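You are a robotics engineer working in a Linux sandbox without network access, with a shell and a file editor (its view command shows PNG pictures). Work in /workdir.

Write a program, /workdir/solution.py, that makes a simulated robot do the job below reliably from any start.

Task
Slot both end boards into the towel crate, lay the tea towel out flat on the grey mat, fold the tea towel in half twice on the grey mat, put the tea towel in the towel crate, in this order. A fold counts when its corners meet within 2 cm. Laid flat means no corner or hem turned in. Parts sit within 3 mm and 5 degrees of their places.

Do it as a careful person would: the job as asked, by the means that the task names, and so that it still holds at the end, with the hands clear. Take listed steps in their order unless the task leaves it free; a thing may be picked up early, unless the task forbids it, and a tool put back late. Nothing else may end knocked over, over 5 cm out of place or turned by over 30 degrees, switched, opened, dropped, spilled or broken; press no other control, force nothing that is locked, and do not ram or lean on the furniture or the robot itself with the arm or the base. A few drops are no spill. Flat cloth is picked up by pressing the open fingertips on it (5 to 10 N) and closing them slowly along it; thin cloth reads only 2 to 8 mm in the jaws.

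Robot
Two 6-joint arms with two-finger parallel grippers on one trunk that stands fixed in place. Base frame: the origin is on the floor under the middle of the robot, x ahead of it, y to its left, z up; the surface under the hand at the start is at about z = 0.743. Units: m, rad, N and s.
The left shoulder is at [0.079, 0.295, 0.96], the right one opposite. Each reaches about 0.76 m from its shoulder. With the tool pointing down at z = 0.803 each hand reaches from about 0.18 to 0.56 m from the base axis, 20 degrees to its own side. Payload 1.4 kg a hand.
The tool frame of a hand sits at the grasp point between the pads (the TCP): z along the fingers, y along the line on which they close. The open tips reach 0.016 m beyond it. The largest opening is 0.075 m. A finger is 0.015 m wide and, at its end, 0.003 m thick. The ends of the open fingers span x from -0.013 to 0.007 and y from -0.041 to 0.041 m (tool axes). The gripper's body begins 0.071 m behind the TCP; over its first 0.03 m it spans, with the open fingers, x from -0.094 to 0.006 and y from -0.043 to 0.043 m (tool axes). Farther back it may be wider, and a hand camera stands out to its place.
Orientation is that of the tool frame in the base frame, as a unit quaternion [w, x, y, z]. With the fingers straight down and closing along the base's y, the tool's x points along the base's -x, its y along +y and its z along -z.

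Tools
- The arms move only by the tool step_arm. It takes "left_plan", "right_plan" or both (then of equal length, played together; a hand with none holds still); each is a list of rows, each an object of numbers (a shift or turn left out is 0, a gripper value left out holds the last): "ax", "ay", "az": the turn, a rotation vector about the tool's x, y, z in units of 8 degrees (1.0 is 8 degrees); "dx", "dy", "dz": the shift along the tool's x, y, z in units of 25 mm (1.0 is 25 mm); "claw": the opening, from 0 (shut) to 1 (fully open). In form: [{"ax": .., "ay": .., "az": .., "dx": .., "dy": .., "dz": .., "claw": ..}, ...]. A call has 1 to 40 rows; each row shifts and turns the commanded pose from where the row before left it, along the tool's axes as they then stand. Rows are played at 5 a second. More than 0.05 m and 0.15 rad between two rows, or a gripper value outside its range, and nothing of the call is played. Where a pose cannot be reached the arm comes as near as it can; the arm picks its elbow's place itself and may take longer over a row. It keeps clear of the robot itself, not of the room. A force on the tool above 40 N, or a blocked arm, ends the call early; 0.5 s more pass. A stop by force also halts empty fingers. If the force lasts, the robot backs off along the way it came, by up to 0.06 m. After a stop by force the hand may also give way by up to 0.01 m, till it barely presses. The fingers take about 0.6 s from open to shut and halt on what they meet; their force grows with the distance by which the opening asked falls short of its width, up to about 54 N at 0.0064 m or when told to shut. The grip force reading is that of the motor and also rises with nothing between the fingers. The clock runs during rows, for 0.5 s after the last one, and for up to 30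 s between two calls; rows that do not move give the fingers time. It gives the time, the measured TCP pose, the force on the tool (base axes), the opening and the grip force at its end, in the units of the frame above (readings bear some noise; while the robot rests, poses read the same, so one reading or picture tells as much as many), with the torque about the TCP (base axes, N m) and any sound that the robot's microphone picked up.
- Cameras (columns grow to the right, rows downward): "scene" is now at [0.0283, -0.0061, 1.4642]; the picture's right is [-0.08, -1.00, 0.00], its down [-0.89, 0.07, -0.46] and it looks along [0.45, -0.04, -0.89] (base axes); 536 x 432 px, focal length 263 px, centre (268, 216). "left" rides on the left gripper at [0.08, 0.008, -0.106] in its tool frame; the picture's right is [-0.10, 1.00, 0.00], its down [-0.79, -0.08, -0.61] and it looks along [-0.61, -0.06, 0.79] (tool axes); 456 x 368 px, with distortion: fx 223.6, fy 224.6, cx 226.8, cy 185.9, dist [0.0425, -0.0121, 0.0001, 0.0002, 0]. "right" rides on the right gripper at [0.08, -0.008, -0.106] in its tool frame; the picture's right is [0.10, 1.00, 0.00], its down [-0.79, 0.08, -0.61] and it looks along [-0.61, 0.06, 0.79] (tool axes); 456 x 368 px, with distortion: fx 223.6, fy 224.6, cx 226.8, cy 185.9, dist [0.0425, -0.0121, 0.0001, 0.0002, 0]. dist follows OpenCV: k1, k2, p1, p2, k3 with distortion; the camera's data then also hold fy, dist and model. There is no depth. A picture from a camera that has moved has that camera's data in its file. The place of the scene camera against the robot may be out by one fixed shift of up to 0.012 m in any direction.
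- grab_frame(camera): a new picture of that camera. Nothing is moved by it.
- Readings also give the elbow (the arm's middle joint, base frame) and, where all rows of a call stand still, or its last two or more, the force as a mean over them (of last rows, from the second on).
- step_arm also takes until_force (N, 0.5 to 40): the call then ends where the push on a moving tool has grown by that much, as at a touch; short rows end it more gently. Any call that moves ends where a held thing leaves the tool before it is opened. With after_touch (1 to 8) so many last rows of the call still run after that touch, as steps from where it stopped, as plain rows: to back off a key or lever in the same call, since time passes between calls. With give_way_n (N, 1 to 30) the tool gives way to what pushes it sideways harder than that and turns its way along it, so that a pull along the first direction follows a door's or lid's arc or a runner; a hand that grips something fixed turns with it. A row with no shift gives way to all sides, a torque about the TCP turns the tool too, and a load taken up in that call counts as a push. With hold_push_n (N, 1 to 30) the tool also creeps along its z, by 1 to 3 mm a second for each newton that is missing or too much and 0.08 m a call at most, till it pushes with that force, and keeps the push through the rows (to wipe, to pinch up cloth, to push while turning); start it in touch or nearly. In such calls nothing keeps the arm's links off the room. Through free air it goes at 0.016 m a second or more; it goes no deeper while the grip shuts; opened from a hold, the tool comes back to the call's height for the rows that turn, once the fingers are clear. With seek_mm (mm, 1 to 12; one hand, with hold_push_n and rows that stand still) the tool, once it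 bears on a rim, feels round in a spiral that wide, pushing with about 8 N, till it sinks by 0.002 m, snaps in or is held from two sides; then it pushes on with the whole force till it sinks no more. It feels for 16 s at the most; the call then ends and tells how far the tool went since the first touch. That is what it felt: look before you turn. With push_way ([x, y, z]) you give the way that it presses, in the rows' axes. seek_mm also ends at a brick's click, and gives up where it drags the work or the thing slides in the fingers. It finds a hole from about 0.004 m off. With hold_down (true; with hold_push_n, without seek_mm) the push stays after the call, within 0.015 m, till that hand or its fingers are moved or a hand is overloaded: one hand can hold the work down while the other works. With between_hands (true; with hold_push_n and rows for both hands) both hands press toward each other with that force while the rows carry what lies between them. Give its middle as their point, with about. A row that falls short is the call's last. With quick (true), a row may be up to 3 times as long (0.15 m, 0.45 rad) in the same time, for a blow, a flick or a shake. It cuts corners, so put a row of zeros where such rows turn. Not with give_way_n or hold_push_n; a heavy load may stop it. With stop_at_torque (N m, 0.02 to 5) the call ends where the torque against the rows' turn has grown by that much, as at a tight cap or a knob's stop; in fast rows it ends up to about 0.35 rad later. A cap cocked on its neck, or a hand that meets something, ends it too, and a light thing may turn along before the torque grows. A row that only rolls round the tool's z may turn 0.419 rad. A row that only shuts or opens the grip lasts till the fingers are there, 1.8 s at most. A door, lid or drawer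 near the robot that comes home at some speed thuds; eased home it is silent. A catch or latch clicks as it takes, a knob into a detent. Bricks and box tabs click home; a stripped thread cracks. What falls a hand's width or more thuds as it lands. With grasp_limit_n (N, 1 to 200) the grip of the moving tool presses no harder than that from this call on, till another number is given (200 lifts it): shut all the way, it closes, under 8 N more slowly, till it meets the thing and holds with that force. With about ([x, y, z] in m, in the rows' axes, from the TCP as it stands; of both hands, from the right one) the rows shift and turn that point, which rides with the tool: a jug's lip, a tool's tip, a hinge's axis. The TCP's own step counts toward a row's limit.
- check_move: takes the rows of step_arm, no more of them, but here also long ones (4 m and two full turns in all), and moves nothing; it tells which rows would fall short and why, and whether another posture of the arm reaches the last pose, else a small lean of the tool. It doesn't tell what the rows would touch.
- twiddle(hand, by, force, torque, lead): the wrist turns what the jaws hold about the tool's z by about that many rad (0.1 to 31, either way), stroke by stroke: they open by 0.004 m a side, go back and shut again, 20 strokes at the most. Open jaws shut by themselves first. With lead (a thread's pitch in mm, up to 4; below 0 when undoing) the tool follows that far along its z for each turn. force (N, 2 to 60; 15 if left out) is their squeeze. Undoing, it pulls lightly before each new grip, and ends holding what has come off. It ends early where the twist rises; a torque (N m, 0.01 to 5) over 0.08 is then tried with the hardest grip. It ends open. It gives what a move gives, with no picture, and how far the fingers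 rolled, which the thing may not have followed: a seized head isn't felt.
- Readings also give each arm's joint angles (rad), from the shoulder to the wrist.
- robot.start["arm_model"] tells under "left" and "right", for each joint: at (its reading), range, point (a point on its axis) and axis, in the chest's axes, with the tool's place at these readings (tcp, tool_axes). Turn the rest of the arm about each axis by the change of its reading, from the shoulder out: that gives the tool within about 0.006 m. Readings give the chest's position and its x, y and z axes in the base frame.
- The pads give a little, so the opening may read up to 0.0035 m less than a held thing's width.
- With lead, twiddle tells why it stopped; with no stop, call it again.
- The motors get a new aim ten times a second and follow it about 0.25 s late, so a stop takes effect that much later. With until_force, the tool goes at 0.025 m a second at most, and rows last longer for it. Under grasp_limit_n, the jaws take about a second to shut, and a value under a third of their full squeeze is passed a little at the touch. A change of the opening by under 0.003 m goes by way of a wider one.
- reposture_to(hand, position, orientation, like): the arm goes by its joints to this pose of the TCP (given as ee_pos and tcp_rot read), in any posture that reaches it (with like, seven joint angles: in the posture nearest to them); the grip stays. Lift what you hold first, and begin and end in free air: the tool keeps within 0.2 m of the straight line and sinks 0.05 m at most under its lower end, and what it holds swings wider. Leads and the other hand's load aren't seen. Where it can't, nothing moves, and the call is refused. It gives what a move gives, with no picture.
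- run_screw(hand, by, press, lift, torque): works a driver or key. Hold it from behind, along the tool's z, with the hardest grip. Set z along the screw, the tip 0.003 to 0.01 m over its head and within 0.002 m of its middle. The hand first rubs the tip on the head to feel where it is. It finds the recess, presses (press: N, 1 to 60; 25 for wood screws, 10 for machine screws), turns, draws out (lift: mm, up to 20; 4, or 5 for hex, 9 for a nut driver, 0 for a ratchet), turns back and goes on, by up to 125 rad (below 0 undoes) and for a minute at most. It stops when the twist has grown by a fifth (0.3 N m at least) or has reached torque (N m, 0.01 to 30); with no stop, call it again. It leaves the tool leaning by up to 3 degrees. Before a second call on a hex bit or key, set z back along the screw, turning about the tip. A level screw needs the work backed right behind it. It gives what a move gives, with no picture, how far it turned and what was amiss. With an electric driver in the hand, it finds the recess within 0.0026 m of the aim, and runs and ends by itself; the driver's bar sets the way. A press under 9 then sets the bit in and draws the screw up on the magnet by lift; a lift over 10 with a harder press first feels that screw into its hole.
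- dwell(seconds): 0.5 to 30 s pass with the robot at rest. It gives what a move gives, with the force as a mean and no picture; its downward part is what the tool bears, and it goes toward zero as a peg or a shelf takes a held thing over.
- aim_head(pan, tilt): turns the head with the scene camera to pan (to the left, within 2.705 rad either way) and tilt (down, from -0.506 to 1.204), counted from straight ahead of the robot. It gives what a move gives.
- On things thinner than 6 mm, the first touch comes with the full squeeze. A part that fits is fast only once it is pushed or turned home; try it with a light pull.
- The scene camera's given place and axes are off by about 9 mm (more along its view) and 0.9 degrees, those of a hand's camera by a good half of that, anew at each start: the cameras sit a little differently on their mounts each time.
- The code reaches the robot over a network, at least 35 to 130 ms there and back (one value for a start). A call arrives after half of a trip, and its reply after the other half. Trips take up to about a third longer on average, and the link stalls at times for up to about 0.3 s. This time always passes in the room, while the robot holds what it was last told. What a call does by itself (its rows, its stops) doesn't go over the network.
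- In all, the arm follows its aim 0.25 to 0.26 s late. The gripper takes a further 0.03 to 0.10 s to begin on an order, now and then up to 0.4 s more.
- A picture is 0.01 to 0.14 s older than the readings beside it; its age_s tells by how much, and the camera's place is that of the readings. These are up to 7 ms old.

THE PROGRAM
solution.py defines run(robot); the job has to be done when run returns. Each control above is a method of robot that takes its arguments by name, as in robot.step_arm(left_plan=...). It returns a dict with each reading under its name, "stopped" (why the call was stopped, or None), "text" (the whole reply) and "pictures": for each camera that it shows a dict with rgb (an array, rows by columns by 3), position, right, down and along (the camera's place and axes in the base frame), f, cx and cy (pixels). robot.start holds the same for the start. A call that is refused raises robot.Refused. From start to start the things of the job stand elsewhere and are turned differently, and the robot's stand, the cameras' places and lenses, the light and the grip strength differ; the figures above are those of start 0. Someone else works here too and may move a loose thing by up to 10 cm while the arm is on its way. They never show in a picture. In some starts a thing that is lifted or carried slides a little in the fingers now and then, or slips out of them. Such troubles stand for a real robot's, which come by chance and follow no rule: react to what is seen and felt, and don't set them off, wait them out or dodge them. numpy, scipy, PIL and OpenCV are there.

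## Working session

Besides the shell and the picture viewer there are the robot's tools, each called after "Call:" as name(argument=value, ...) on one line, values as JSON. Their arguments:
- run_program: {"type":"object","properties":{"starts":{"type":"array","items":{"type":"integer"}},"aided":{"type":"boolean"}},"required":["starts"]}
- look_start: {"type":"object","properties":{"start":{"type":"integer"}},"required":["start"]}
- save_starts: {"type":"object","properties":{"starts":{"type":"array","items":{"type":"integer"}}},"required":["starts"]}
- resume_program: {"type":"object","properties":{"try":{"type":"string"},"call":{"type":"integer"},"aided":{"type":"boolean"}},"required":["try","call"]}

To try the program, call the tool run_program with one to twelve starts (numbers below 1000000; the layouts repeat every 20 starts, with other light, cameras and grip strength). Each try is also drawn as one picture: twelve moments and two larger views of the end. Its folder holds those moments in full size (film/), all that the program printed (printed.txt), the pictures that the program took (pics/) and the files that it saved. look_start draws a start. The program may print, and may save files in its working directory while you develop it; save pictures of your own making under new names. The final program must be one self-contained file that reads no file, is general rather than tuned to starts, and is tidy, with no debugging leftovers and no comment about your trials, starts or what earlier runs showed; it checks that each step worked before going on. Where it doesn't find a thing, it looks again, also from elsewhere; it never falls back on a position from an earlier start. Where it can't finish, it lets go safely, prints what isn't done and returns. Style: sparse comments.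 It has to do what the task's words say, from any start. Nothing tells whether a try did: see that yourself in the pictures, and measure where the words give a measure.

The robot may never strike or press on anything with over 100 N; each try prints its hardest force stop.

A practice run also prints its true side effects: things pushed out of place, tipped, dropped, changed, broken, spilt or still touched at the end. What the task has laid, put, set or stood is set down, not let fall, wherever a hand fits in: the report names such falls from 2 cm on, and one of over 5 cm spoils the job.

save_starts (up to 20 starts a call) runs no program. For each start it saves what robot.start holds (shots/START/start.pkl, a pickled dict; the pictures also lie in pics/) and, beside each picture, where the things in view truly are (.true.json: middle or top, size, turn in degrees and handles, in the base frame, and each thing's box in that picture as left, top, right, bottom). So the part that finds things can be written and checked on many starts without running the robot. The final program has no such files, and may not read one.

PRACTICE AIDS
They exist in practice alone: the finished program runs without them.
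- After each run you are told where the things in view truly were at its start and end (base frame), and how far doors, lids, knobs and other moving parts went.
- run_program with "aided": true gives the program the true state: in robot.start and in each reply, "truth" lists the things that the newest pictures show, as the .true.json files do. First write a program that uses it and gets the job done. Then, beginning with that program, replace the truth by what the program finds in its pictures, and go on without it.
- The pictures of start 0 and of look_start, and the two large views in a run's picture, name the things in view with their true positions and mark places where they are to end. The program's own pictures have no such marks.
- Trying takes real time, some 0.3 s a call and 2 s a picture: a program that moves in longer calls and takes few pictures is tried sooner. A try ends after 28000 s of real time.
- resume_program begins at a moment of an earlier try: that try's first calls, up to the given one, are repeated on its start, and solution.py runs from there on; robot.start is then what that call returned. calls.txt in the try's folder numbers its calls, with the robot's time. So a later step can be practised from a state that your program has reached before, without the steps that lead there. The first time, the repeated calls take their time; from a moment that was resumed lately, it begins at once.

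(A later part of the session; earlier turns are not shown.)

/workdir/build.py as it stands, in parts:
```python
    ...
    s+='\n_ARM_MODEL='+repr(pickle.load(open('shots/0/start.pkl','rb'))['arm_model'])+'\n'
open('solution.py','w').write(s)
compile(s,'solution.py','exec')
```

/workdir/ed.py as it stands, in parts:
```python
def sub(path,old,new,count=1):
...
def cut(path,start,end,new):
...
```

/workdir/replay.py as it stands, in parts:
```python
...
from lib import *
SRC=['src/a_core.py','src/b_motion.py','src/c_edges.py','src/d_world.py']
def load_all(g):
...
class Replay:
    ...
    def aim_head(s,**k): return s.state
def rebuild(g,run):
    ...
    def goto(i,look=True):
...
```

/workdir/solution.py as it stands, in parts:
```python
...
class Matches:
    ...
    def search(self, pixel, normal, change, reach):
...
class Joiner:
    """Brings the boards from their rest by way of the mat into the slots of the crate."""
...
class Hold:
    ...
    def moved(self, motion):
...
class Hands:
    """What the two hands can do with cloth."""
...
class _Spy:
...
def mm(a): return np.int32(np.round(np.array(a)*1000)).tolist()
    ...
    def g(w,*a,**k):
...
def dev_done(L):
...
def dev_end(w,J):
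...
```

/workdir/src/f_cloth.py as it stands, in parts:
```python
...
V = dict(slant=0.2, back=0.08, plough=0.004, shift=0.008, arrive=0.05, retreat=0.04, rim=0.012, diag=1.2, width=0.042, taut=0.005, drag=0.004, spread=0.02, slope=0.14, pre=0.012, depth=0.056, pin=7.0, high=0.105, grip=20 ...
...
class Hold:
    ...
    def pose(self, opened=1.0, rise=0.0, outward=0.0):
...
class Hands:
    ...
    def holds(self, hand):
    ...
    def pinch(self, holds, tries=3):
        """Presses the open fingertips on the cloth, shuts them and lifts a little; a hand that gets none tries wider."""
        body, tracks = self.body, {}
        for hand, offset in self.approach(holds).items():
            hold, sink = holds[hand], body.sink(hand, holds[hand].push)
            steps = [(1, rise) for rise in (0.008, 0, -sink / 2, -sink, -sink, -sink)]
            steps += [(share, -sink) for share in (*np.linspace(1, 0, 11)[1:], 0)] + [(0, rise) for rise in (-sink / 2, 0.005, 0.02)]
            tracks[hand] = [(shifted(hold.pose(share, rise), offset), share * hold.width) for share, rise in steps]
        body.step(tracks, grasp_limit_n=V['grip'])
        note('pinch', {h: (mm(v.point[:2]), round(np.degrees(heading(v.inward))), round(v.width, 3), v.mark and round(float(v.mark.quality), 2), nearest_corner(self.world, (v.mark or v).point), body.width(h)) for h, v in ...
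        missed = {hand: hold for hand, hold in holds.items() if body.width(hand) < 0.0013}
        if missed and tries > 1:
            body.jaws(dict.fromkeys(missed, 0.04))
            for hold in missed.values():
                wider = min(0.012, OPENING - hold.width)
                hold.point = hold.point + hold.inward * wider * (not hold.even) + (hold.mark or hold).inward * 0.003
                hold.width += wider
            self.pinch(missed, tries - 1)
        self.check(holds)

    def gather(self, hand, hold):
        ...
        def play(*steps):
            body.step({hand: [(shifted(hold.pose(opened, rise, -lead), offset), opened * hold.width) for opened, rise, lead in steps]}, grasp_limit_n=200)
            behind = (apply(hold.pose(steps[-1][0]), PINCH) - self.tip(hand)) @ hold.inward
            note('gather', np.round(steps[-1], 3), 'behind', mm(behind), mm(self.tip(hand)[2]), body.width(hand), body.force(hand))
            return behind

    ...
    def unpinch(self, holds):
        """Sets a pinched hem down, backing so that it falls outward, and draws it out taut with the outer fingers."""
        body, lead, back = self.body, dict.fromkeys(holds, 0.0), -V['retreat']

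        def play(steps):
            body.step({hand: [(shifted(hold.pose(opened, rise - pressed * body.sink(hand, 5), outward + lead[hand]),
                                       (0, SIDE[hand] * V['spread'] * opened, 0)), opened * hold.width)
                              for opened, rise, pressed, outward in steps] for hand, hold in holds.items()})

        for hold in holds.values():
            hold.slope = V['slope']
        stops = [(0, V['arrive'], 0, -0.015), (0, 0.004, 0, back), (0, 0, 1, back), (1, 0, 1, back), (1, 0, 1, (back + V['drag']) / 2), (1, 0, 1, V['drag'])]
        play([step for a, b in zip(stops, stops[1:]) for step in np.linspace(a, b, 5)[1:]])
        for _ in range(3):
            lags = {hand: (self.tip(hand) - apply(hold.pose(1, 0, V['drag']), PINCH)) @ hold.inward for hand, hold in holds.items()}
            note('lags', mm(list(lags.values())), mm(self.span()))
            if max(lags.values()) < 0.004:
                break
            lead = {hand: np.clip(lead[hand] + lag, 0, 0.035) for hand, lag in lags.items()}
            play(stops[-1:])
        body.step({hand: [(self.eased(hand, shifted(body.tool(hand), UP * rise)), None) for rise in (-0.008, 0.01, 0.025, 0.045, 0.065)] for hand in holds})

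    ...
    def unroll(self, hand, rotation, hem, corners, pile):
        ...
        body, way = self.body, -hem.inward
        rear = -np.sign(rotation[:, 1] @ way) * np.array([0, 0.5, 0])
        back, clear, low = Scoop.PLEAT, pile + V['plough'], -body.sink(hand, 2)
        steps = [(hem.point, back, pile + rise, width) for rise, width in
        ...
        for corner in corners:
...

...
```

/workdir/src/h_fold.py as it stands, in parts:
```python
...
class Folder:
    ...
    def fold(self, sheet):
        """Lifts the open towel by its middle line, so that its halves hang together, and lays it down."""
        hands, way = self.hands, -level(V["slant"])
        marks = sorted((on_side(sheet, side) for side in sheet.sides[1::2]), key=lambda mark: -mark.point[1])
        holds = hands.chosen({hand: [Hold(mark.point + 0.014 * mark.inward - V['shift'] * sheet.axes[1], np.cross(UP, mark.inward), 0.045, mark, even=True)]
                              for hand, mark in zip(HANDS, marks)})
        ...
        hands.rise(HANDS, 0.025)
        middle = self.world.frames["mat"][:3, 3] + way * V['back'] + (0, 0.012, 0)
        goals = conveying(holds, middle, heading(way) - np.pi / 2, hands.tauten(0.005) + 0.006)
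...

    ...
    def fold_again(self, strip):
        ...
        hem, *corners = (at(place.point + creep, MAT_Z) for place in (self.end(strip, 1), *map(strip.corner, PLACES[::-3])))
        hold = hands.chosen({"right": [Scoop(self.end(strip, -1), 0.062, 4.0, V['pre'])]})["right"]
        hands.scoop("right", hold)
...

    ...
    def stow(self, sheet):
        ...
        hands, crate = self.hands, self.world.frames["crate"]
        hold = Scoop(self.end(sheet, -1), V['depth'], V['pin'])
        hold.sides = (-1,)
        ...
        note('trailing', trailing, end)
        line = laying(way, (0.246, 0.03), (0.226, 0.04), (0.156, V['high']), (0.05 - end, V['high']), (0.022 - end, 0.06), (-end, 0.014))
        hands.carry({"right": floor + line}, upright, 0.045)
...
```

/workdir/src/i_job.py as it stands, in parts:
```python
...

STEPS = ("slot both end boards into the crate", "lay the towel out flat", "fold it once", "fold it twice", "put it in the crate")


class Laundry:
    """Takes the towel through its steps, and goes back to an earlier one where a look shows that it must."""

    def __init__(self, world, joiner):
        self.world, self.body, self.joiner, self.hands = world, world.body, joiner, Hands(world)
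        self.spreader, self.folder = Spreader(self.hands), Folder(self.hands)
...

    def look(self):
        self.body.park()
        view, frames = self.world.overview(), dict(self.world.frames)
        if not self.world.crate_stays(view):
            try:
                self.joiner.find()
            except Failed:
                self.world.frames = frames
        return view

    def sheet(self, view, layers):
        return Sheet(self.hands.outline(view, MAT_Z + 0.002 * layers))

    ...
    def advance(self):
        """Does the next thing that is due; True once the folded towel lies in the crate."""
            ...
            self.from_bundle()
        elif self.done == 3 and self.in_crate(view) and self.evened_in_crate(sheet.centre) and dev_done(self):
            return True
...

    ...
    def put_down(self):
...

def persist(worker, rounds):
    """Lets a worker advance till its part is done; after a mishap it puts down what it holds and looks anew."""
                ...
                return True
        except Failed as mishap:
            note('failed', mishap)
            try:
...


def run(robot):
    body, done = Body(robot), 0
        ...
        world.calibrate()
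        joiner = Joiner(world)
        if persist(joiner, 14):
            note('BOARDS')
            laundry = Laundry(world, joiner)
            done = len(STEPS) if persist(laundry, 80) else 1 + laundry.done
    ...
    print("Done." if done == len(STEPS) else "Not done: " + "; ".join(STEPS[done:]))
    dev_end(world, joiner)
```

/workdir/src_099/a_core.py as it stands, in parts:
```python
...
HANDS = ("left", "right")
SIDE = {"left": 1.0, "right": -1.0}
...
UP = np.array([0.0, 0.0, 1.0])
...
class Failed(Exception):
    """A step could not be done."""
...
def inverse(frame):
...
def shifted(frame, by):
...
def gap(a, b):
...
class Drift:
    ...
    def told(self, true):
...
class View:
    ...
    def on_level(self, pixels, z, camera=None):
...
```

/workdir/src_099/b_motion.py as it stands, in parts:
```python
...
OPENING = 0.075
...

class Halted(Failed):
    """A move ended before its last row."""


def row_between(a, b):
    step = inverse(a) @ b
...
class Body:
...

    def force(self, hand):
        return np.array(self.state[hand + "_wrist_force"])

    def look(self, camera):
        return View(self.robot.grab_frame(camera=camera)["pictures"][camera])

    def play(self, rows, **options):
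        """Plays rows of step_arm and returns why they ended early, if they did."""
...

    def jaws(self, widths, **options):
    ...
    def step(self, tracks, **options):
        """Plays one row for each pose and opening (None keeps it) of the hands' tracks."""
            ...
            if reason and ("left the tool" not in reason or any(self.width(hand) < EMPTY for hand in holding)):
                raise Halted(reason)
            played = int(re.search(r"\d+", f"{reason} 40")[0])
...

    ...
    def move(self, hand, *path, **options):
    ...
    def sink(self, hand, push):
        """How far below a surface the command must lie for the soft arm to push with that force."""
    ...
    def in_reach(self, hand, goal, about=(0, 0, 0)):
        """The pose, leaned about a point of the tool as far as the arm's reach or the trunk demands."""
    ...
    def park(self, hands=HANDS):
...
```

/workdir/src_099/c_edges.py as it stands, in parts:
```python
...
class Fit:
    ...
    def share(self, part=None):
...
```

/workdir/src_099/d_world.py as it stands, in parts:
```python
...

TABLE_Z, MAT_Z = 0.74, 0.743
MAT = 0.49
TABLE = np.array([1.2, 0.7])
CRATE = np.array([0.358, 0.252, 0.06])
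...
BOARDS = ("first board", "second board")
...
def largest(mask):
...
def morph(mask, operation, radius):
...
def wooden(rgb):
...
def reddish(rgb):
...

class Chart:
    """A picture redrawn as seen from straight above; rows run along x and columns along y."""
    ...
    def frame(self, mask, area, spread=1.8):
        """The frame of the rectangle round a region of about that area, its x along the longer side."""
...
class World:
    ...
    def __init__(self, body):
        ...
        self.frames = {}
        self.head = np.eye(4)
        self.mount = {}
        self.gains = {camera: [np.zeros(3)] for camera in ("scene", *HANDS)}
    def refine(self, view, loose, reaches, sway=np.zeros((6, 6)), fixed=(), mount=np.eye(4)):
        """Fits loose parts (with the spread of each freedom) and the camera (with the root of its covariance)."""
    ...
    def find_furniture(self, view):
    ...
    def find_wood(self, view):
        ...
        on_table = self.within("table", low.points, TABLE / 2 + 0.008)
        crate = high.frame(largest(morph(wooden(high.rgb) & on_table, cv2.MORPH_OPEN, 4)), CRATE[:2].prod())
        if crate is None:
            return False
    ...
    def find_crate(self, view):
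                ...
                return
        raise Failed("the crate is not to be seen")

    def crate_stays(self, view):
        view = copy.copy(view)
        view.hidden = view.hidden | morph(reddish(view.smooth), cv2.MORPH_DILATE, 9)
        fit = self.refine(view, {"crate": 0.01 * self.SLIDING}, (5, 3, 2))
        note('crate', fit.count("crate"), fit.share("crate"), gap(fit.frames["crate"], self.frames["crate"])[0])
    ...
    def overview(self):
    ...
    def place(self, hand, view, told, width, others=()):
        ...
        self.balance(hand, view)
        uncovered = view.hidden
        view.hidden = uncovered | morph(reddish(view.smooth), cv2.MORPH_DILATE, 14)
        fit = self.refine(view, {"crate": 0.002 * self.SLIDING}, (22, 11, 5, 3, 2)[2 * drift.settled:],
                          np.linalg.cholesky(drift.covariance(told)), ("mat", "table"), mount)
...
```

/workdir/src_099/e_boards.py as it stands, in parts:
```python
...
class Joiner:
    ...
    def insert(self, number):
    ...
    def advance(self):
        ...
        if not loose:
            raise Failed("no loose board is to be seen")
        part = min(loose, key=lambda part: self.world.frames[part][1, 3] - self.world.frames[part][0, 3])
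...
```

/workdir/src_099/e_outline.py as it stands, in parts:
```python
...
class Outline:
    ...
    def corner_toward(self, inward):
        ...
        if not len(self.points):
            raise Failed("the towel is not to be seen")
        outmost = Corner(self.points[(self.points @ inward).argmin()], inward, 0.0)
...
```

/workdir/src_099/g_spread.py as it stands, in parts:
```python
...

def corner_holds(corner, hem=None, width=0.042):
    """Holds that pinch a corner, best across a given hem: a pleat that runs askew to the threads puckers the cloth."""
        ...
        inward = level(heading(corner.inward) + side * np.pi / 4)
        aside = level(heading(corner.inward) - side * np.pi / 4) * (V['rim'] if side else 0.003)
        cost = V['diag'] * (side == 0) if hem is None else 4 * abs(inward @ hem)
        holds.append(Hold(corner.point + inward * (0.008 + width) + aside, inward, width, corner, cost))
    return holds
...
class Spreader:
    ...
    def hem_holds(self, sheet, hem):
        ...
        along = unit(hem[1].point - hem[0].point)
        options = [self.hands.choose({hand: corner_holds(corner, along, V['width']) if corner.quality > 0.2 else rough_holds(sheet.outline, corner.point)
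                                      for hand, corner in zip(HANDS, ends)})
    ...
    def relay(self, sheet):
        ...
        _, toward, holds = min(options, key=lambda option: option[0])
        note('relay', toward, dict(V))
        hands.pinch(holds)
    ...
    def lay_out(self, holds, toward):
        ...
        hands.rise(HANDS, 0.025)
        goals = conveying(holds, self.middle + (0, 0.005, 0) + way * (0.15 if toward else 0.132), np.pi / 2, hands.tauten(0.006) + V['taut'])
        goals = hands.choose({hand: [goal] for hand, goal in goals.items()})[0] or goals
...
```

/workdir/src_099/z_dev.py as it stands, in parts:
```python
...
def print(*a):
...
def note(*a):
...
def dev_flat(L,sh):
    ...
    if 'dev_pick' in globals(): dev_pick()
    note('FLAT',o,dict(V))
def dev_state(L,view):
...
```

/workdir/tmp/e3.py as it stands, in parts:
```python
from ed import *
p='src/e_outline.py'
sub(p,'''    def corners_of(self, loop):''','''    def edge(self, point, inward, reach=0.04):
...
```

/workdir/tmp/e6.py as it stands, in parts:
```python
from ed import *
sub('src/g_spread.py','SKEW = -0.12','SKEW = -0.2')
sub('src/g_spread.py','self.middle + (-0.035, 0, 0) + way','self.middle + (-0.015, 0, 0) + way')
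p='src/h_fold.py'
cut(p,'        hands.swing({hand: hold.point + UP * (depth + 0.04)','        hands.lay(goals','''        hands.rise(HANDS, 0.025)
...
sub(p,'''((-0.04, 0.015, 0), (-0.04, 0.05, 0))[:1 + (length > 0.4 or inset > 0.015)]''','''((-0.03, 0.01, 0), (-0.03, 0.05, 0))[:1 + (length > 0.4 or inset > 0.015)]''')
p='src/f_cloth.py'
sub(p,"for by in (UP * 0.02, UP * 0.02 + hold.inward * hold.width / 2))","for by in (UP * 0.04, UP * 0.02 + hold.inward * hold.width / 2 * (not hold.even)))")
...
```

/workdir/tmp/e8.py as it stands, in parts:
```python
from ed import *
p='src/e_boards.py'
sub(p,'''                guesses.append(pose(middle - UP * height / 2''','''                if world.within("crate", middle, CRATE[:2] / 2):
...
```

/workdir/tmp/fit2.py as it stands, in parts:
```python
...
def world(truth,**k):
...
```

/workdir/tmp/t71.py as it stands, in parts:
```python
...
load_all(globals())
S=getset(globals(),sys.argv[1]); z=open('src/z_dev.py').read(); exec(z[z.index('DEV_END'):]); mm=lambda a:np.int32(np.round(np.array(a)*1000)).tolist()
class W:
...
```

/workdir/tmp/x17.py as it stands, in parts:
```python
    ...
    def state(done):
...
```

```bash
cd /workdir; cat > tmp/e.py <<'EOF'
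from ed import *
J='src/i_job.py'; G='src/g_spread.py'; F='src/f_cloth.py'; H='src/h_fold.py'; W='src/d_world.py'; Z='src/z_dev.py'; B='src/e_boards.py'; O='src/e_outline.py'; M='src/b_motion.py'
import re
s=open(F).read(); s=re.sub(r"V = dict\(.*\n","",s); open(F,'w').write(s)
sub(F,"grasp_limit_n=V['grip']","grasp_limit_n=200")
cut(F,"        body, lead, back = self.body, dict.fromkeys(holds, 0.0)","        play([step for a, b","""        body, lead, back, out = self.body, dict.fromkeys(holds, 0.0), -0.04, 0.004

        def play(steps):
            body.step({hand: [(shifted(hold.pose(opened, rise - pressed * body.sink(hand, 5), outward + lead[hand]),
                                       (0, SIDE[hand] * 0.02 * opened, 0)), opened * hold.width)
                              for opened, rise, pressed, outward in steps] for hand, hold in holds.items()})

        for hold in holds.values():
            hold.slope = 0.14
        stops = [(0, 0.05, 0, -0.015), (0, 0.004, 0, back), (0, 0, 1, back), (1, 0, 1, back), (1, 0, 1, (back + out) / 2), (1, 0, 1, out)]
""")
sub(F,"hold.pose(1, 0, V['drag'])","hold.pose(1, 0, out)")
sub(F,"V['plough']","0.004",0)
sub(G,"V['rim']","0.012"); sub(G,"corner_holds(corner, along, V['width'])","corner_holds(corner, along)"); sub(G,"V['taut']","0.005"); sub(G,"V['arrive']","0.05"); sub(G,", dict(V))",")")
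sub(G,"def corner_holds(corner, hem=None, width=0.042):","def corner_holds(corner, hem=None):")
sub(G,"inward * (0.008 + width) + aside, inward, width,","0.05 * inward + aside, inward, 0.042,")
sub(H,'V["slant"]',"0.2"); sub(H,"V['shift']","0.008"); sub(H,"V['back']","0.08"); sub(H,"V['pre']","comb=0.012"); sub(H,"V['depth'], V['pin']","0.056, 7.0"); sub(H,"V['high']","0.105",0)
sub(Z,"note('FLAT',o,dict(V))","note('FLAT',o)")
# looking again from elsewhere
sub(M,'''class Halted(Failed):
    """A move ended before its last row."""


''','')
sub(M,"raise Halted(reason)","raise Failed(reason)")
sub(M,'''    def play(self, rows''','''    def gaze(self, pan, tilt):
        self.park()
        self.state = self.robot.aim_head(pan=pan, tilt=tilt)

    def play(self, rows''')
open(M,'a').write('''
    def lower_and_open(self):
        """The last resort for letting go: straight down to the table, as far as the hands get."""
        for hand in filter(self.grips, HANDS):
            tool = self.tool(hand)
            with contextlib.suppress(Failed):
                self.move(hand, self.in_reach(hand, shifted(tool, UP * min(TABLE_Z + 0.06 - tool[2, 3], 0))), speed=0.05)
        self.jaws(dict.fromkeys(HANDS, OPENING))
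''')
sub(W,'''        self.body.park()
        for pan, tilt in ((0.0, 1.1), (-0.2, 1.0), (0.2, 1.0), (0.0, 1.2)):
            self.body.state = self.body.robot.aim_head(pan=pan, tilt=tilt)
            if self.find_furniture(self.body.look("scene")):
                return
        raise Failed("the mat and the crate are not to be seen")
''','''        for _ in range(2 * len(GAZES)):
            self.body.gaze(*next(self.gazes))
            if self.find_furniture(self.body.look("scene")):
                return
        raise Unseen("the mat and the crate are not to be seen")

    def look_from_elsewhere(self):
        self.body.gaze(*next(self.gazes))
        view = without_cloth(self.overview())
        fit = self.refine(view, {}, (5, 3, 2), np.diag([0.003] * 3 + [0.005] * 3), ("mat", "table"))
        if fit.share() > 0.4:
            self.head = inverse(view.told) @ fit.camera
''')
sub(W,'''        view = copy.copy(view)
        view.hidden = view.hidden | morph(reddish(view.smooth), cv2.MORPH_DILATE, 9)
        fit = self.refine(view, {''','''        fit = self.refine(without_cloth(view), {''')
sub(W,'''class Chart:''','''def without_cloth(view, margin=9):
    view = copy.copy(view)
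    view.hidden = view.hidden | morph(reddish(view.smooth), cv2.MORPH_DILATE, margin)
    return view


class Chart:''')
sub(W,'''        uncovered = view.hidden
        view.hidden = uncovered | morph(reddish(view.smooth), cv2.MORPH_DILATE, 14)
        fit = self.refine(view, {''','''        fit = self.refine(without_cloth(view, 14), {''')
sub(W,'''        view.hidden = uncovered
''','')
sub(W,'''BALL = ''','''GAZES = ((0.0, 1.1), (-0.2, 1.0), (0.2, 1.0), (0.0, 1.2))
BALL = ''')
sub(W,'''        self.head = np.eye(4)
''','''        self.head, self.gazes = np.eye(4), itertools.cycle(GAZES)
''')
sub(W,'raise Failed("the crate is not to be seen")','raise Unseen("the crate is not to be seen")')
sub(W,'''        crate = high.frame(largest(morph(wooden(high.rgb) & on_table, cv2.MORPH_OPEN, 4)), CRATE[:2].prod())
''','''        wood = wooden(high.rgb) & on_table
        crate = high.frame(largest(morph(wood, cv2.MORPH_OPEN, 4)), CRATE[:2].prod())
        if crate is None:
            crate = high.frame(largest(morph(ndimage.binary_fill_holes(wood), cv2.MORPH_OPEN, 4)), CRATE[:2].prod())
''')
sub(B,'raise Failed("no loose board is to be seen")','raise Unseen("no loose board is to be seen")')
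sub(O,'raise Failed("the towel is not to be seen")','raise Unseen("the towel is not to be seen")',0)
cut(J,"def persist(","def run(",'''def recover(worker, mishap):
    for _ in range(2):
        with contextlib.suppress(*MISHAPS):
            worker.put_down()
            if isinstance(mishap, Unseen):
                worker.world.look_from_elsewhere()
            return
        note('failed again')
    worker.body.lower_and_open()


def persist(worker, rounds):
    """Lets a worker advance till its part is done; after a mishap it puts down what it holds and looks anew."""
    for _ in range(rounds):
        if SPY.time > DEV_STOP: break
        try:
            if worker.advance():
                return True
        except MISHAPS as mishap:
            note('failed', mishap if isinstance(mishap, Failed) else _tb.format_exc()[-500:])
            recover(worker, mishap)
    return False


''')
sub(J,'''"put it in the crate")
''','''"put it in the crate")
MISHAPS = (Failed, ValueError, IndexError, cv2.error)  # a picture that shows too little also fails in the arithmetic
''')
sub(J,'''    except Failed as mishap:
        print(f"Stopped''','''    except (*MISHAPS, robot.Refused) as mishap:
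        body.lower_and_open()
        print(f"Stopped''')
EOF
python3 -c "import sys;sys.path.insert(0,'.');exec(open('tmp/e.py').read())"; grep -n "V\[\|Halted" src/*.py; cat src/a_core.py; grep -n "view\.\(hidden\|[a-z_]* =\)" src/c_edges.py
```

```text
src/g_spread.py:11:        cost = V['diag'] * (side == 0) if hem is None else 4 * abs(inward @ hem)
"""Slots two end boards into a crate, then spreads, folds and stows a tea towel."""
import copy
import itertools
import re

import cv2
import numpy as np
from scipy import ndimage, optimize
from scipy.spatial.transform import Rotation

HANDS = ("left", "right")
SIDE = {"left": 1.0, "right": -1.0}
OTHER = {"left": "right", "right": "left"}
UP = np.array([0.0, 0.0, 1.0])
TIP = 0.016
PLATFORM = np.array([0.156, 0.83])


class Failed(Exception):
    """A step could not be done."""


# ---------------------------------------------------------------- geometry

def unit(v):
    v = np.asarray(v, float)
    return v / max(np.linalg.norm(v), 1e-12)


def norm(v):
    return float(np.linalg.norm(v))


def turn(vector):
    return cv2.Rodrigues(np.asarray(vector, float))[0]


def turn_vector(matrix):
    return Rotation.from_matrix(matrix).as_rotvec()


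def wrap(angle, period=2 * np.pi):
    return (angle + period / 2) % period - period / 2


def heading(v):
    return float(np.arctan2(v[1], v[0]))


def level(angle):
    return np.array([np.cos(angle), np.sin(angle), 0.0])


def at(xy, z):
    return np.array([xy[0], xy[1], z], float)


def pose(position, rotation=np.eye(3)):
    matrix = np.eye(4)
    matrix[:3, :3] = rotation
    matrix[:3, 3] = position
    return matrix


def inverse(frame):
    return pose(-frame[:3, :3].T @ frame[:3, 3], frame[:3, :3].T)


def apply(frame, points):
    return np.asarray(points, float) @ frame[:3, :3].T + frame[:3, 3]


def shifted(frame, by):
    return pose(frame[:3, 3] + by, frame[:3, :3])


def nudged(frame, by):
    """A frame shifted and turned about its own origin along the outer axes."""
    return pose(frame[:3, 3] + by[:3], turn(by[3:6]) @ frame[:3, :3])


def blend(a, b, share):
    spin = turn_vector(a[:3, :3].T @ b[:3, :3])
    return pose(a[:3, 3] + share * (b[:3, 3] - a[:3, 3]), a[:3, :3] @ turn(share * spin))


def gap(a, b):
    return norm(a[:3, 3] - b[:3, 3]), norm(turn_vector(a[:3, :3].T @ b[:3, :3]))


def downward(yaw=0.0, lean=0.0, toward=None):
    """Fingers down, the camera looking along yaw; the tips then swing by lean toward a heading."""
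    swing = np.cross(level(yaw if toward is None else toward), UP)
    return turn(lean * swing) @ turn(yaw * UP) @ np.diag([-1.0, 1.0, -1.0])


# ---------------------------------------------------------------- kinematics

class Arm:
    """Closed-form inverse kinematics: a swivel, three joints in one plane, a side swing and a roll."""

    def __init__(self, model, chest):
        self.used = [i for i, axis in enumerate(model["axis"]) if norm(axis) > 0.5]
        self.rest = np.array(model["at"])[self.used]
        self.range = np.array(model["range"])[self.used]
        self.points = points = apply(chest, np.array(model["point"])[self.used])
        self.axes = axes = np.array([chest[:3, :3] @ unit(model["axis"][i]) for i in self.used])
        self.tool = chest @ pose(model["tcp"], Rotation.from_matrix(np.array(model["tool_axes"]).T).as_matrix())
        self.base = points[0]
        wrist = points[5] + axes[5] * ((points[4] - points[5]) @ axes[5])
        self.wrist = apply(inverse(self.tool), wrist)
        out = level(heading(wrist - self.base))
        self.shoulder = np.array([(points[1] - self.base) @ out, points[1, 2]])
        self.links = [norm(points[2] - points[1]), norm(points[3] - points[2]), norm(wrist - points[3])]
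        across = np.cross(UP, out)
        swing = unit(np.cross(wrist - points[3], across))
        self.signs = np.sign([axes[0] @ UP, *(axes[1:4] @ across), axes[4] @ swing, axes[5] @ self.tool[:3, 2]])
        self.zero = self.rest - self.signs * self.angles(self.tool)

    def angles(self, tool):
        wrist = apply(tool, self.wrist)
        swivel = heading(wrist - self.base)
        out = level(swivel)
        across = np.array([-out[1], out[0], 0.0])
        pointing = tool[:3, 2]
        pitch = np.arctan2(pointing @ out, pointing[2])
        reach = np.array([(wrist - self.base) @ out, wrist[2]]) - self.shoulder
        reach -= self.links[2] * np.array([np.sin(pitch), np.cos(pitch)])
        upper, fore = self.links[:2]
        cosine = np.clip((reach @ reach - upper ** 2 - fore ** 2) / (2 * upper * fore), -0.999, 0.987)
        elbow = np.arccos(cosine)
        lift = np.arctan2(*reach) - np.arctan2(fore * np.sin(elbow), upper + fore * cosine)
        swing = UP * np.sin(pitch) - out * np.cos(pitch)
        roll = np.arctan2(tool[:3, 1] @ swing, -tool[:3, 0] @ swing)
        return np.array([swivel, lift, elbow, pitch - lift - elbow, np.arcsin(np.clip(pointing @ across, -1, 1)), roll])

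    def joints(self, tool):
        middle = self.range.mean(1)
        return middle + wrap(self.zero + self.signs * self.angles(tool) - middle)

    def room(self, tool):
        """How far (rad) a pose stays from the ends of the joints; below zero it is out of reach."""
        joints = self.joints(tool)
        return float(min((joints - self.range[:, 0]).min(), (self.range[:, 1] - joints).min(), (joints[2] - 0.41) / 1.7))

    def nearest(self, tool):
        """The pose itself, or one close to it that the joints allow."""
        return tool if self.room(tool) > 0.01 else self.forward(self.joints(tool).clip(self.range[:, 0] + 0.01, self.range[:, 1] - 0.01))

    def chain(self, joints):
        """The places and axes of the joints, and the pose of the tool."""
        frame, points, axes = np.eye(4), [], []
        for point, axis, angle in zip(self.points, self.axes, joints - self.rest):
            points.append(apply(frame, point))
            axes.append(frame[:3, :3] @ axis)
            spin = turn(axis * angle)
            frame = frame @ pose(point - spin @ point, spin)
        return np.array(points), np.array(axes), frame @ self.tool

    def forward(self, joints):
        return self.chain(joints)[2]

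    def balls(self, tool, width):
        """Balls (x, y, z, radius) that cover the hand and then the forearm."""
        joints = self.chain(self.joints(tool))[0]
        hand = np.array([(0, 0, 0, 0.014 + 0.4 * width), (-0.02, 0, -0.04, 0.033 + 0.4 * width), (-0.044, 0, -0.085, 0.055),
                         (-0.044, 0, -0.135, 0.048), (0.035, 0, -0.12, 0.025), (0.087, 0, -0.113, 0.03)])
        centres = np.vstack([apply(tool, hand[:, :3]), joints[4], np.linspace(joints[3], joints[2], 5)])
        return np.c_[centres, np.r_[hand[:, 3], np.full(6, 0.057)]]

    def off_trunk(self, tool, width):
        """How far the arm stays from the robot's mast, its platform and the arm's own column."""
        balls = self.balls(tool, width)
        mast = np.linalg.norm(np.maximum(np.abs(balls[:, :2]) - (0.145, 0.07), 0), axis=1) - np.minimum(balls[:, 3], 0.045)
        above = np.maximum(balls[:7, 2] - self.shoulder[1], 0)
        column = np.linalg.norm(np.c_[balls[:7, :2] - self.base[:2], above], axis=1) - balls[:7, 3] - 0.075
        fingers = apply(tool, [(x, side * (width / 2 + 0.027), TIP) for x in (-0.094, 0.007) for side in (-1, 1)])
        balls = np.vstack([balls[2:], np.c_[fingers, np.zeros(4)]])
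        beyond = balls[:, [0, 2]] - PLATFORM
        platform = np.linalg.norm(np.maximum(beyond, 0), axis=1) + np.minimum(beyond.max(1), 0) - balls[:, 3]
        return float(min(mast.min(), column.min(), platform.min()))

    def bearing(self, point):
        return heading(np.asarray(point)[:2] - self.base[:2])


def apart(balls, others):
    """The gap between two sets of balls; leading axes broadcast."""
    a, b = balls[..., :, None, :], others[..., None, :, :]
    return (np.linalg.norm(a[..., :3] - b[..., :3], axis=-1) - a[..., 3] - b[..., 3]).min((-1, -2))


class Drift:
    """A Kalman filter for how far a hand lies from its readings: tool, joint zeros, sag and arm base."""

    def __init__(self, arm, wrist=(0.0, 0.0)):
        self.arm = arm
        self.settled = False
        self.values = np.r_[-0.0007, 0, -0.0018, np.zeros(6), wrist, 0, np.radians([-1.2, -0.6, -1.9, -5.7]), 0.002, 0, -0.003, 0, -0.015, 0]
        spread = np.r_[0.0006, 0.0006, 0.0015, np.radians([0.4, 0.4, 0.4, 0.7, 0.7, 0.7, 2, 2, 2, 1, 1, 1, 1.5]),
                       0.014, 0.012, 0.003, 0.006, 0.006, 0.015]
        self.doubt = np.diag(spread ** 2)
        self.noise = np.diag(np.r_[np.full(3, 0.0007), np.full(3, 0.002)] ** 2)

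    def slopes(self, told):
        points, axes, _ = self.arm.chain(self.arm.joints(told))
        swings = np.c_[np.cross(axes, told[:3, 3] - points), axes].T
        levers = np.cross(axes, apply(told, (-0.044, 0, -0.1)) - points)[:, 2]
        base = np.eye(6)
        base[:3, 3:] = np.cross(np.eye(3), told[:3, 3] - self.arm.base).T
        return np.hstack([np.kron(np.eye(2), told[:3, :3]), swings, (swings * levers)[:, 1:5], base])

    def true(self, told):
        return nudged(told, self.slopes(told) @ self.values)

    def told(self, true):
        guess = nudged(true, -self.slopes(true) @ self.values)
        return nudged(true, -self.slopes(guess) @ self.values)

    def covariance(self, told):
        slopes = self.slopes(told)
        return slopes @ self.doubt @ slopes.T + self.noise

    def learn(self, told, change, left_over):
        """Takes in that the hand was found off by change, with that covariance left over."""
        before = self.covariance(told)
        gain = self.doubt @ self.slopes(told).T @ np.linalg.inv(before)
        self.values = self.values + gain @ change
        self.doubt = self.doubt - gain @ (before - left_over) @ gain.T


# ---------------------------------------------------------------- pictures

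class View:
    """A picture, freed of lens distortion, with the pose of its camera."""

    def __init__(self, picture):
        self.lens = np.array([[picture["f"], 0, picture["cx"] - 0.5],
                              [0, picture.get("fy", picture["f"]), picture["cy"] - 0.5], [0, 0, 1.0]])
        self.rgb = np.ascontiguousarray(picture["rgb"], np.uint8)
        if picture.get("dist") is not None:
            size = self.rgb.shape[1::-1]
            maps = cv2.initUndistortRectifyMap(self.lens, np.array(picture["dist"], float), None, self.lens, size, cv2.CV_32FC1)
            self.rgb = cv2.remap(self.rgb, *maps, cv2.INTER_CUBIC, borderMode=cv2.BORDER_REPLICATE)
        axes = np.array([picture["right"], picture["down"], picture["along"]]).T
        self.told = pose(picture["position"], Rotation.from_matrix(axes).as_matrix())
        self.pose = self.told
        self.smooth = cv2.GaussianBlur(self.rgb.astype(np.float32), (0, 0), 0.7)
        self.hidden = np.zeros(self.rgb.shape[:2], np.uint8)
        self.agreement = 0.0

    def project(self, points, camera=None):
        local = apply(inverse(self.pose if camera is None else camera), points)
        return (local / np.maximum(local[..., 2:], 1e-3)) @ self.lens[:2].T

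    def rays(self, pixels, camera=None):
        pixels = np.asarray(pixels, float)
        local = np.concatenate([pixels, np.ones_like(pixels[..., :1])], -1) @ np.linalg.inv(self.lens).T
        return local @ (self.pose if camera is None else camera)[:3, :3].T

    def on_level(self, pixels, z, camera=None):
        origin = (self.pose if camera is None else camera)[:3, 3]
        rays = self.rays(pixels, camera)
        return origin + rays * (z - origin[2]) / np.minimum(rays[..., 2:], -1e-3)
70:        keep &= sample(view.hidden, pixel, cv2.BORDER_CONSTANT, 1) == 0
103:        covered = ndimage.maximum_filter1d(sample(self.view.hidden, line, cv2.BORDER_CONSTANT, 1), 7, axis=1)[:, 3:-3]
```

```bash
cd /workdir; cat > tmp/e.py <<'EOF'
from ed import *
J='src/i_job.py'; G='src/g_spread.py'; A='src/a_core.py'; W='src/d_world.py'
sub(G,"V['diag']","1.2")
sub(A,"import copy\n","import contextlib\nimport copy\n")
sub(A,'''    """A step could not be done."""
''','''    """A step could not be done."""


class Unseen(Failed):
    """A thing was not found in a picture."""
''')
sub(W,"TABLE_Z, MAT_Z = 0.74, 0.743\n","")
sub(A,"TIP = 0.016\n","TIP = 0.016\nTABLE_Z, MAT_Z = 0.74, 0.743\n")
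cut(J,"    def look(self):","    def sheet(","""    def look(self):
        self.body.park()
        view, frames = self.world.overview(), dict(self.world.frames)
        if not self.world.crate_stays(view):
            with contextlib.suppress(Unseen):
                frames = self.world.follow_crate(view)
            self.world.frames = frames
        return view

""")
sub(J,"def __init__(self, world, joiner):\n        self.world, self.body, self.joiner, self.hands = world, world.body, joiner, Hands(world)","def __init__(self, world, joiner=None):\n        self.world, self.body, self.hands = world, world.body, Hands(world)")
sub(J,"Laundry(world, joiner)","Laundry(world)")
sub(J,"""        joiner = Joiner(world)
        if persist(joiner, 14):""","""        if persist(Joiner(world), 16):""")
sub(J,"dev_end(world, joiner)","dev_end(world, None)")
sub(W,'''    def crate_stays(self, view):''','''    def follow_crate(self, view):
        """The frames of all things after the crate, with its boards, has been moved."""
        frames = self.frames
        self.frames = {part: frame for part, frame in frames.items() if part not in BOARDS}
        self.find_crate(without_cloth(view))
        motion = self.frames["crate"] @ inverse(frames["crate"])
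        return frames | {part: motion @ frames[part] for part in ("crate", *BOARDS)}

    def crate_stays(self, view):''')
EOF
python3 -c "import sys;sys.path.insert(0,'.');exec(open('tmp/e.py').read())"
cat > final.py <<'EOF'
import re,glob,ast,sys
s=''.join(open(p).read() for p in sorted(glob.glob('src/[a-w]_*.py')))
s=''.join(l for l in s.splitlines(True) if not re.match(r'\s*(note\(|dev_\w+\(|if SPY\.)',l))
s=s.replace(' and dev_done(self)','').replace(', joiner=None','')
assert not re.search(r'\b(note|mm|dev_\w+|SPY|V|truth\w*)\b',s), re.findall(r'.*\b(?:note|mm|dev_\w+|SPY|V|truth\w*)\b.*',s)
t=ast.parse(s)
names={n.name for n in ast.walk(t) if isinstance(n,(ast.FunctionDef,ast.ClassDef))}|{x.id for n in t.body if isinstance(n,ast.Assign) for g in n.targets for x in ast.walk(g) if isinstance(x,ast.Name)}|{n.attr for n in ast.walk(t) if isinstance(n,ast.Attribute) and isinstance(n.ctx,ast.Store)}
used={n.id for n in ast.walk(t) if isinstance(n,ast.Name) and isinstance(n.ctx,ast.Load)}|{n.attr for n in ast.walk(t) if isinstance(n,ast.Attribute) and isinstance(n.ctx,ast.Load)}
print('unused',names-used-{'run','__init__'})
for f in ast.walk(t):
    if isinstance(f,ast.FunctionDef):
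        st={n.id for n in ast.walk(f) if isinstance(n,ast.Name) and isinstance(n.ctx,ast.Store)}|{a.arg for a in f.args.args}
        ld={n.id for n in ast.walk(f) if isinstance(n,ast.Name) and isinstance(n.ctx,ast.Load)}
        if st-ld-{'_','self'}: print('unused in',f.name,st-ld-{'_','self'})
open(sys.argv[1] if len(sys.argv)>1 else 'solution.py','w').write(s); print(len(s.splitlines()),'lines; longest',max(map(len,s.splitlines())))
EOF
python3 final.py tmp/final_try.py
cat > tmp/t104.py <<'EOF'
from replay import *
import re
load_all(globals()); note=lambda *a:None
for run in sorted(glob.glob('runs/099_*')):
    run=run[5:]; L,b,w,goto=rebuild(globals(),run); txt=open('runs/'+run+'/out.txt').read(); print(run,end=' ')
    for m in re.finditer(r'\[(\d+) \d+s\] (in crate|FLAT)',txt):
        v=goto(int(m[1])); f=dict(w.frames)
        try: g=w.follow_crate(v); print(m[2],mm(gap(g['crate'],f['crate'])),end='; ')
        except Failed as e: print(m[2],e,end='; ')
        w.frames=f; h=w.head; b.gaze=lambda *a:None; w.look_from_elsewhere(); p=np.array([[268,216.]])
        print('head',mm(v.on_level(p,.74,v.told@w.head)-v.on_level(p,.74,v.told@h))[0][:2],end=' | ')
    print()
EOF
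./py tmp/t104.py
```

```text
unused {'force'}
unused in awkward {'outward'}
2298 lines; longest 161
099_start148 FLAT [0, 0]; head [0, 0] | in crate [0, 1]; head [0, 0] | 
099_start149 FLAT [0, 0]; head [0, 0] | in crate [0, 1]; head [0, 0] | 
099_start150 FLAT [0, 0]; head [0, 0] | in crate [0, 1]; head [0, 0] | 
099_start151 FLAT [0, 0]; head [0, 0] | FLAT [0, 0]; head [0, 0] | in crate [0, 1]; head [0, 0] | 
099_start152 FLAT [0, 1]; head [0, 0] | in crate [1, 0]; head [0, 0] | 
099_start153 FLAT [0, 0]; head [0, 0] | in crate [0, 0]; head [0, 0] | 
099_start154 FLAT [0, 0]; head [0, 0] | in crate [0, 0]; head [0, 0] | 
099_start155 FLAT [0, 0]; head [0, 0] | in crate [0, 0]; head [0, 0] | 
099_start156 FLAT [0, 0]; head [0, 0] | in crate [1, 0]; head [0, 0] | 
099_start157 FLAT [1, 0]; head [0, 0] | FLAT [0, 0]; head [0, 0] | FLAT [1, 0]; head [0, 0] | 
099_start158 FLAT [0, 0]; head [0, 0] | FLAT [0, 1]; head [0, 0] | FLAT [0, 0]; head [0, 0] | 
099_start159 FLAT [0, 0]; head [0, 0] | FLAT [0, 0]; head [0, 0] | in crate [0, 0]; head [0, 0] | 
```

```bash
cd /workdir; cat > tmp/e.py <<'EOF'
from ed import *
sub('src/b_motion.py','''    def force(self, hand):
        return np.array(self.state[hand + "_wrist_force"])

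''','')
open('src/z_dev.py','a').write('\nBody.force=lambda s,h:np.array(s.state[h+"_wrist_force"])\n')
EOF
python3 -c "import sys;sys.path.insert(0,'.');exec(open('tmp/e.py').read())"; python3 final.py tmp/final_try.py; awk 'length>140{print NR": "$0}' tmp/final_try.py; awk 'length>130' tmp/final_try.py | wc -l; python3 -m black --version; python3 -m pyflakes --version; grep -n "#" tmp/final_try.py | grep -v -- "# ---"
```

```text
unused set()
unused in awkward {'outward'}
2295 lines; longest 161
205:         self.values = np.r_[-0.0007, 0, -0.0018, np.zeros(6), wrist, 0, np.radians([-1.2, -0.6, -1.9, -5.7]), 0.002, 0, -0.003, 0, -0.015, 0]
362:         tracks = {hand: [(self.arms[hand].nearest(self.drift[hand].told(tool)), width) for tool, width in track] for hand, track in tracks.items()}
850:         rest = wooden(low.rgb) & self.within("table", low.points, TABLE / 2 - 0.015) & ~self.within("crate", low.points, CRATE[:2] / 2 + 0.07)
1066:         heights = np.full(5, 0.5) if self.world.within("crate", frame[:3, 3], CRATE[:2] / 2) and upright(frame) else np.linspace(-0.1, 0.42, 5)
1102:                     fits.append((fit.share(part) * self.paleness(view, frame) ** 2 - 0.1 * tilted(guess) - 0.2 * (guess[2, 3] > 0.8), frame))
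1198:         between = [arm.forward(joints) @ inverse(self.grip) for joints in np.linspace(arm.joints(start @ self.grip), arm.joints(end @ self.grip), 7)]
1347:         self.loops = [loop[:, 0, ::-1] for loop in cv2.findContours(self.mask.astype(np.uint8), cv2.RETR_EXTERNAL, cv2.CHAIN_APPROX_NONE)[0]]
1394:         bend = -np.arctan2(np.cross(behind, ahead)[:, 2], (behind * ahead).sum(1)) * np.sign(cv2.contourArea(np.float32(loop[:, ::-1]), True))
1468:             waves = waves + (redness - redness.sum() / max(near.sum(), 1)) @ np.exp(2j * np.pi / STRIPE * place * (TOWEL / 2 - depths[near] + 0.002))
1588:         tool = max(options, key=lambda tool: min(body.room(hand, tool), 10 * body.off_trunk(hand, tool, OPENING), 0.2) - 0.1 * SIDE[hand] * tool[1, 2])
1631:             room = min(min(arm.off_trunk(shifted(told, on - UP * 0.015), hold.width), self.world.off_things(shifted(option.pose(), on), hold.width))
1683:         body.follow({hand: [hold.pose(rise=0.02)] for hand, hold in holds.items()}, 0.07, width={hand: hold.width for hand, hold in holds.items()})
1711:             body.step({hand: [(shifted(hold.pose(opened, rise, -lead), offset), opened * hold.width) for opened, rise, lead in steps]}, grasp_limit_n=200)
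1723:         play((0.2, low, 0.8 * lead), (0.1, low, 0.6 * lead), (0, low, 0.4 * lead), (0, low, 0.4 * lead), (0, 0.005, 0.008), (0, 0.02, 0.008))
1738:                               ((0, 0.03, 0.012), (0, 0.01, 0.02), (0, 0.004, 0.025), (0.4, 0.004, 0.025), (0.4, 0.004, 0.035), (0.4, 0.03, 0.035))]})
1750:         body.follow(self.paths([{hand: tips_at(np.array(point), blend(*turns[hand], count / len(stops))[:3, :3]) for hand, point in zip(lines, points)}
1813:         body.step({hand: [(self.eased(hand, shifted(body.tool(hand), UP * rise)), None) for rise in (-0.008, 0.01, 0.025, 0.045, 0.065)] for hand in holds})
1836:                       ((0.7, 0.05, 0.035), (0.7, 0.06, clear), (0.45, 0.06, clear), (0.2, 0.052, clear), (0, 0.04, clear), (0, 0.028, clear), (0, 0.016, clear))]
1883:     return [Hold(rim_point + (0.024 + 0.01 * way @ mark.inward) * mark.inward + 0.03 * way, way, 0.06, mark, 1.6 - 0.3 * way @ mark.inward + eighth % 2)
1909:             cost += 2 * abs(norm((point - self.body.arms[hand].base)[:2]) - 0.4) - 40 * min(norm(point - centre), 0.13) - worth + self.chance.random()
1991:         options = [self.hands.choose({hand: corner_holds(corner, along) if corner.quality > 0.2 else rough_holds(sheet.outline, corner.point)
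2024:         hands.pinch(hands.chosen({hand: [Hold(strip.corner(place).point - place * (0.06, 0.058) @ strip.axes, strip.axes[0], 0.045, even=True)]
2074:         holds = hands.chosen({hand: [Hold(mark.point + 0.014 * mark.inward - 0.008 * sheet.axes[1], np.cross(UP, mark.inward), 0.045, mark, even=True)]
55
2125:MISHAPS = (Failed, ValueError, IndexError, cv2.error)  # a picture that shows too little also fails in the arithmetic
python3.13: No module named black
python3.13: No module named pyflakes
```

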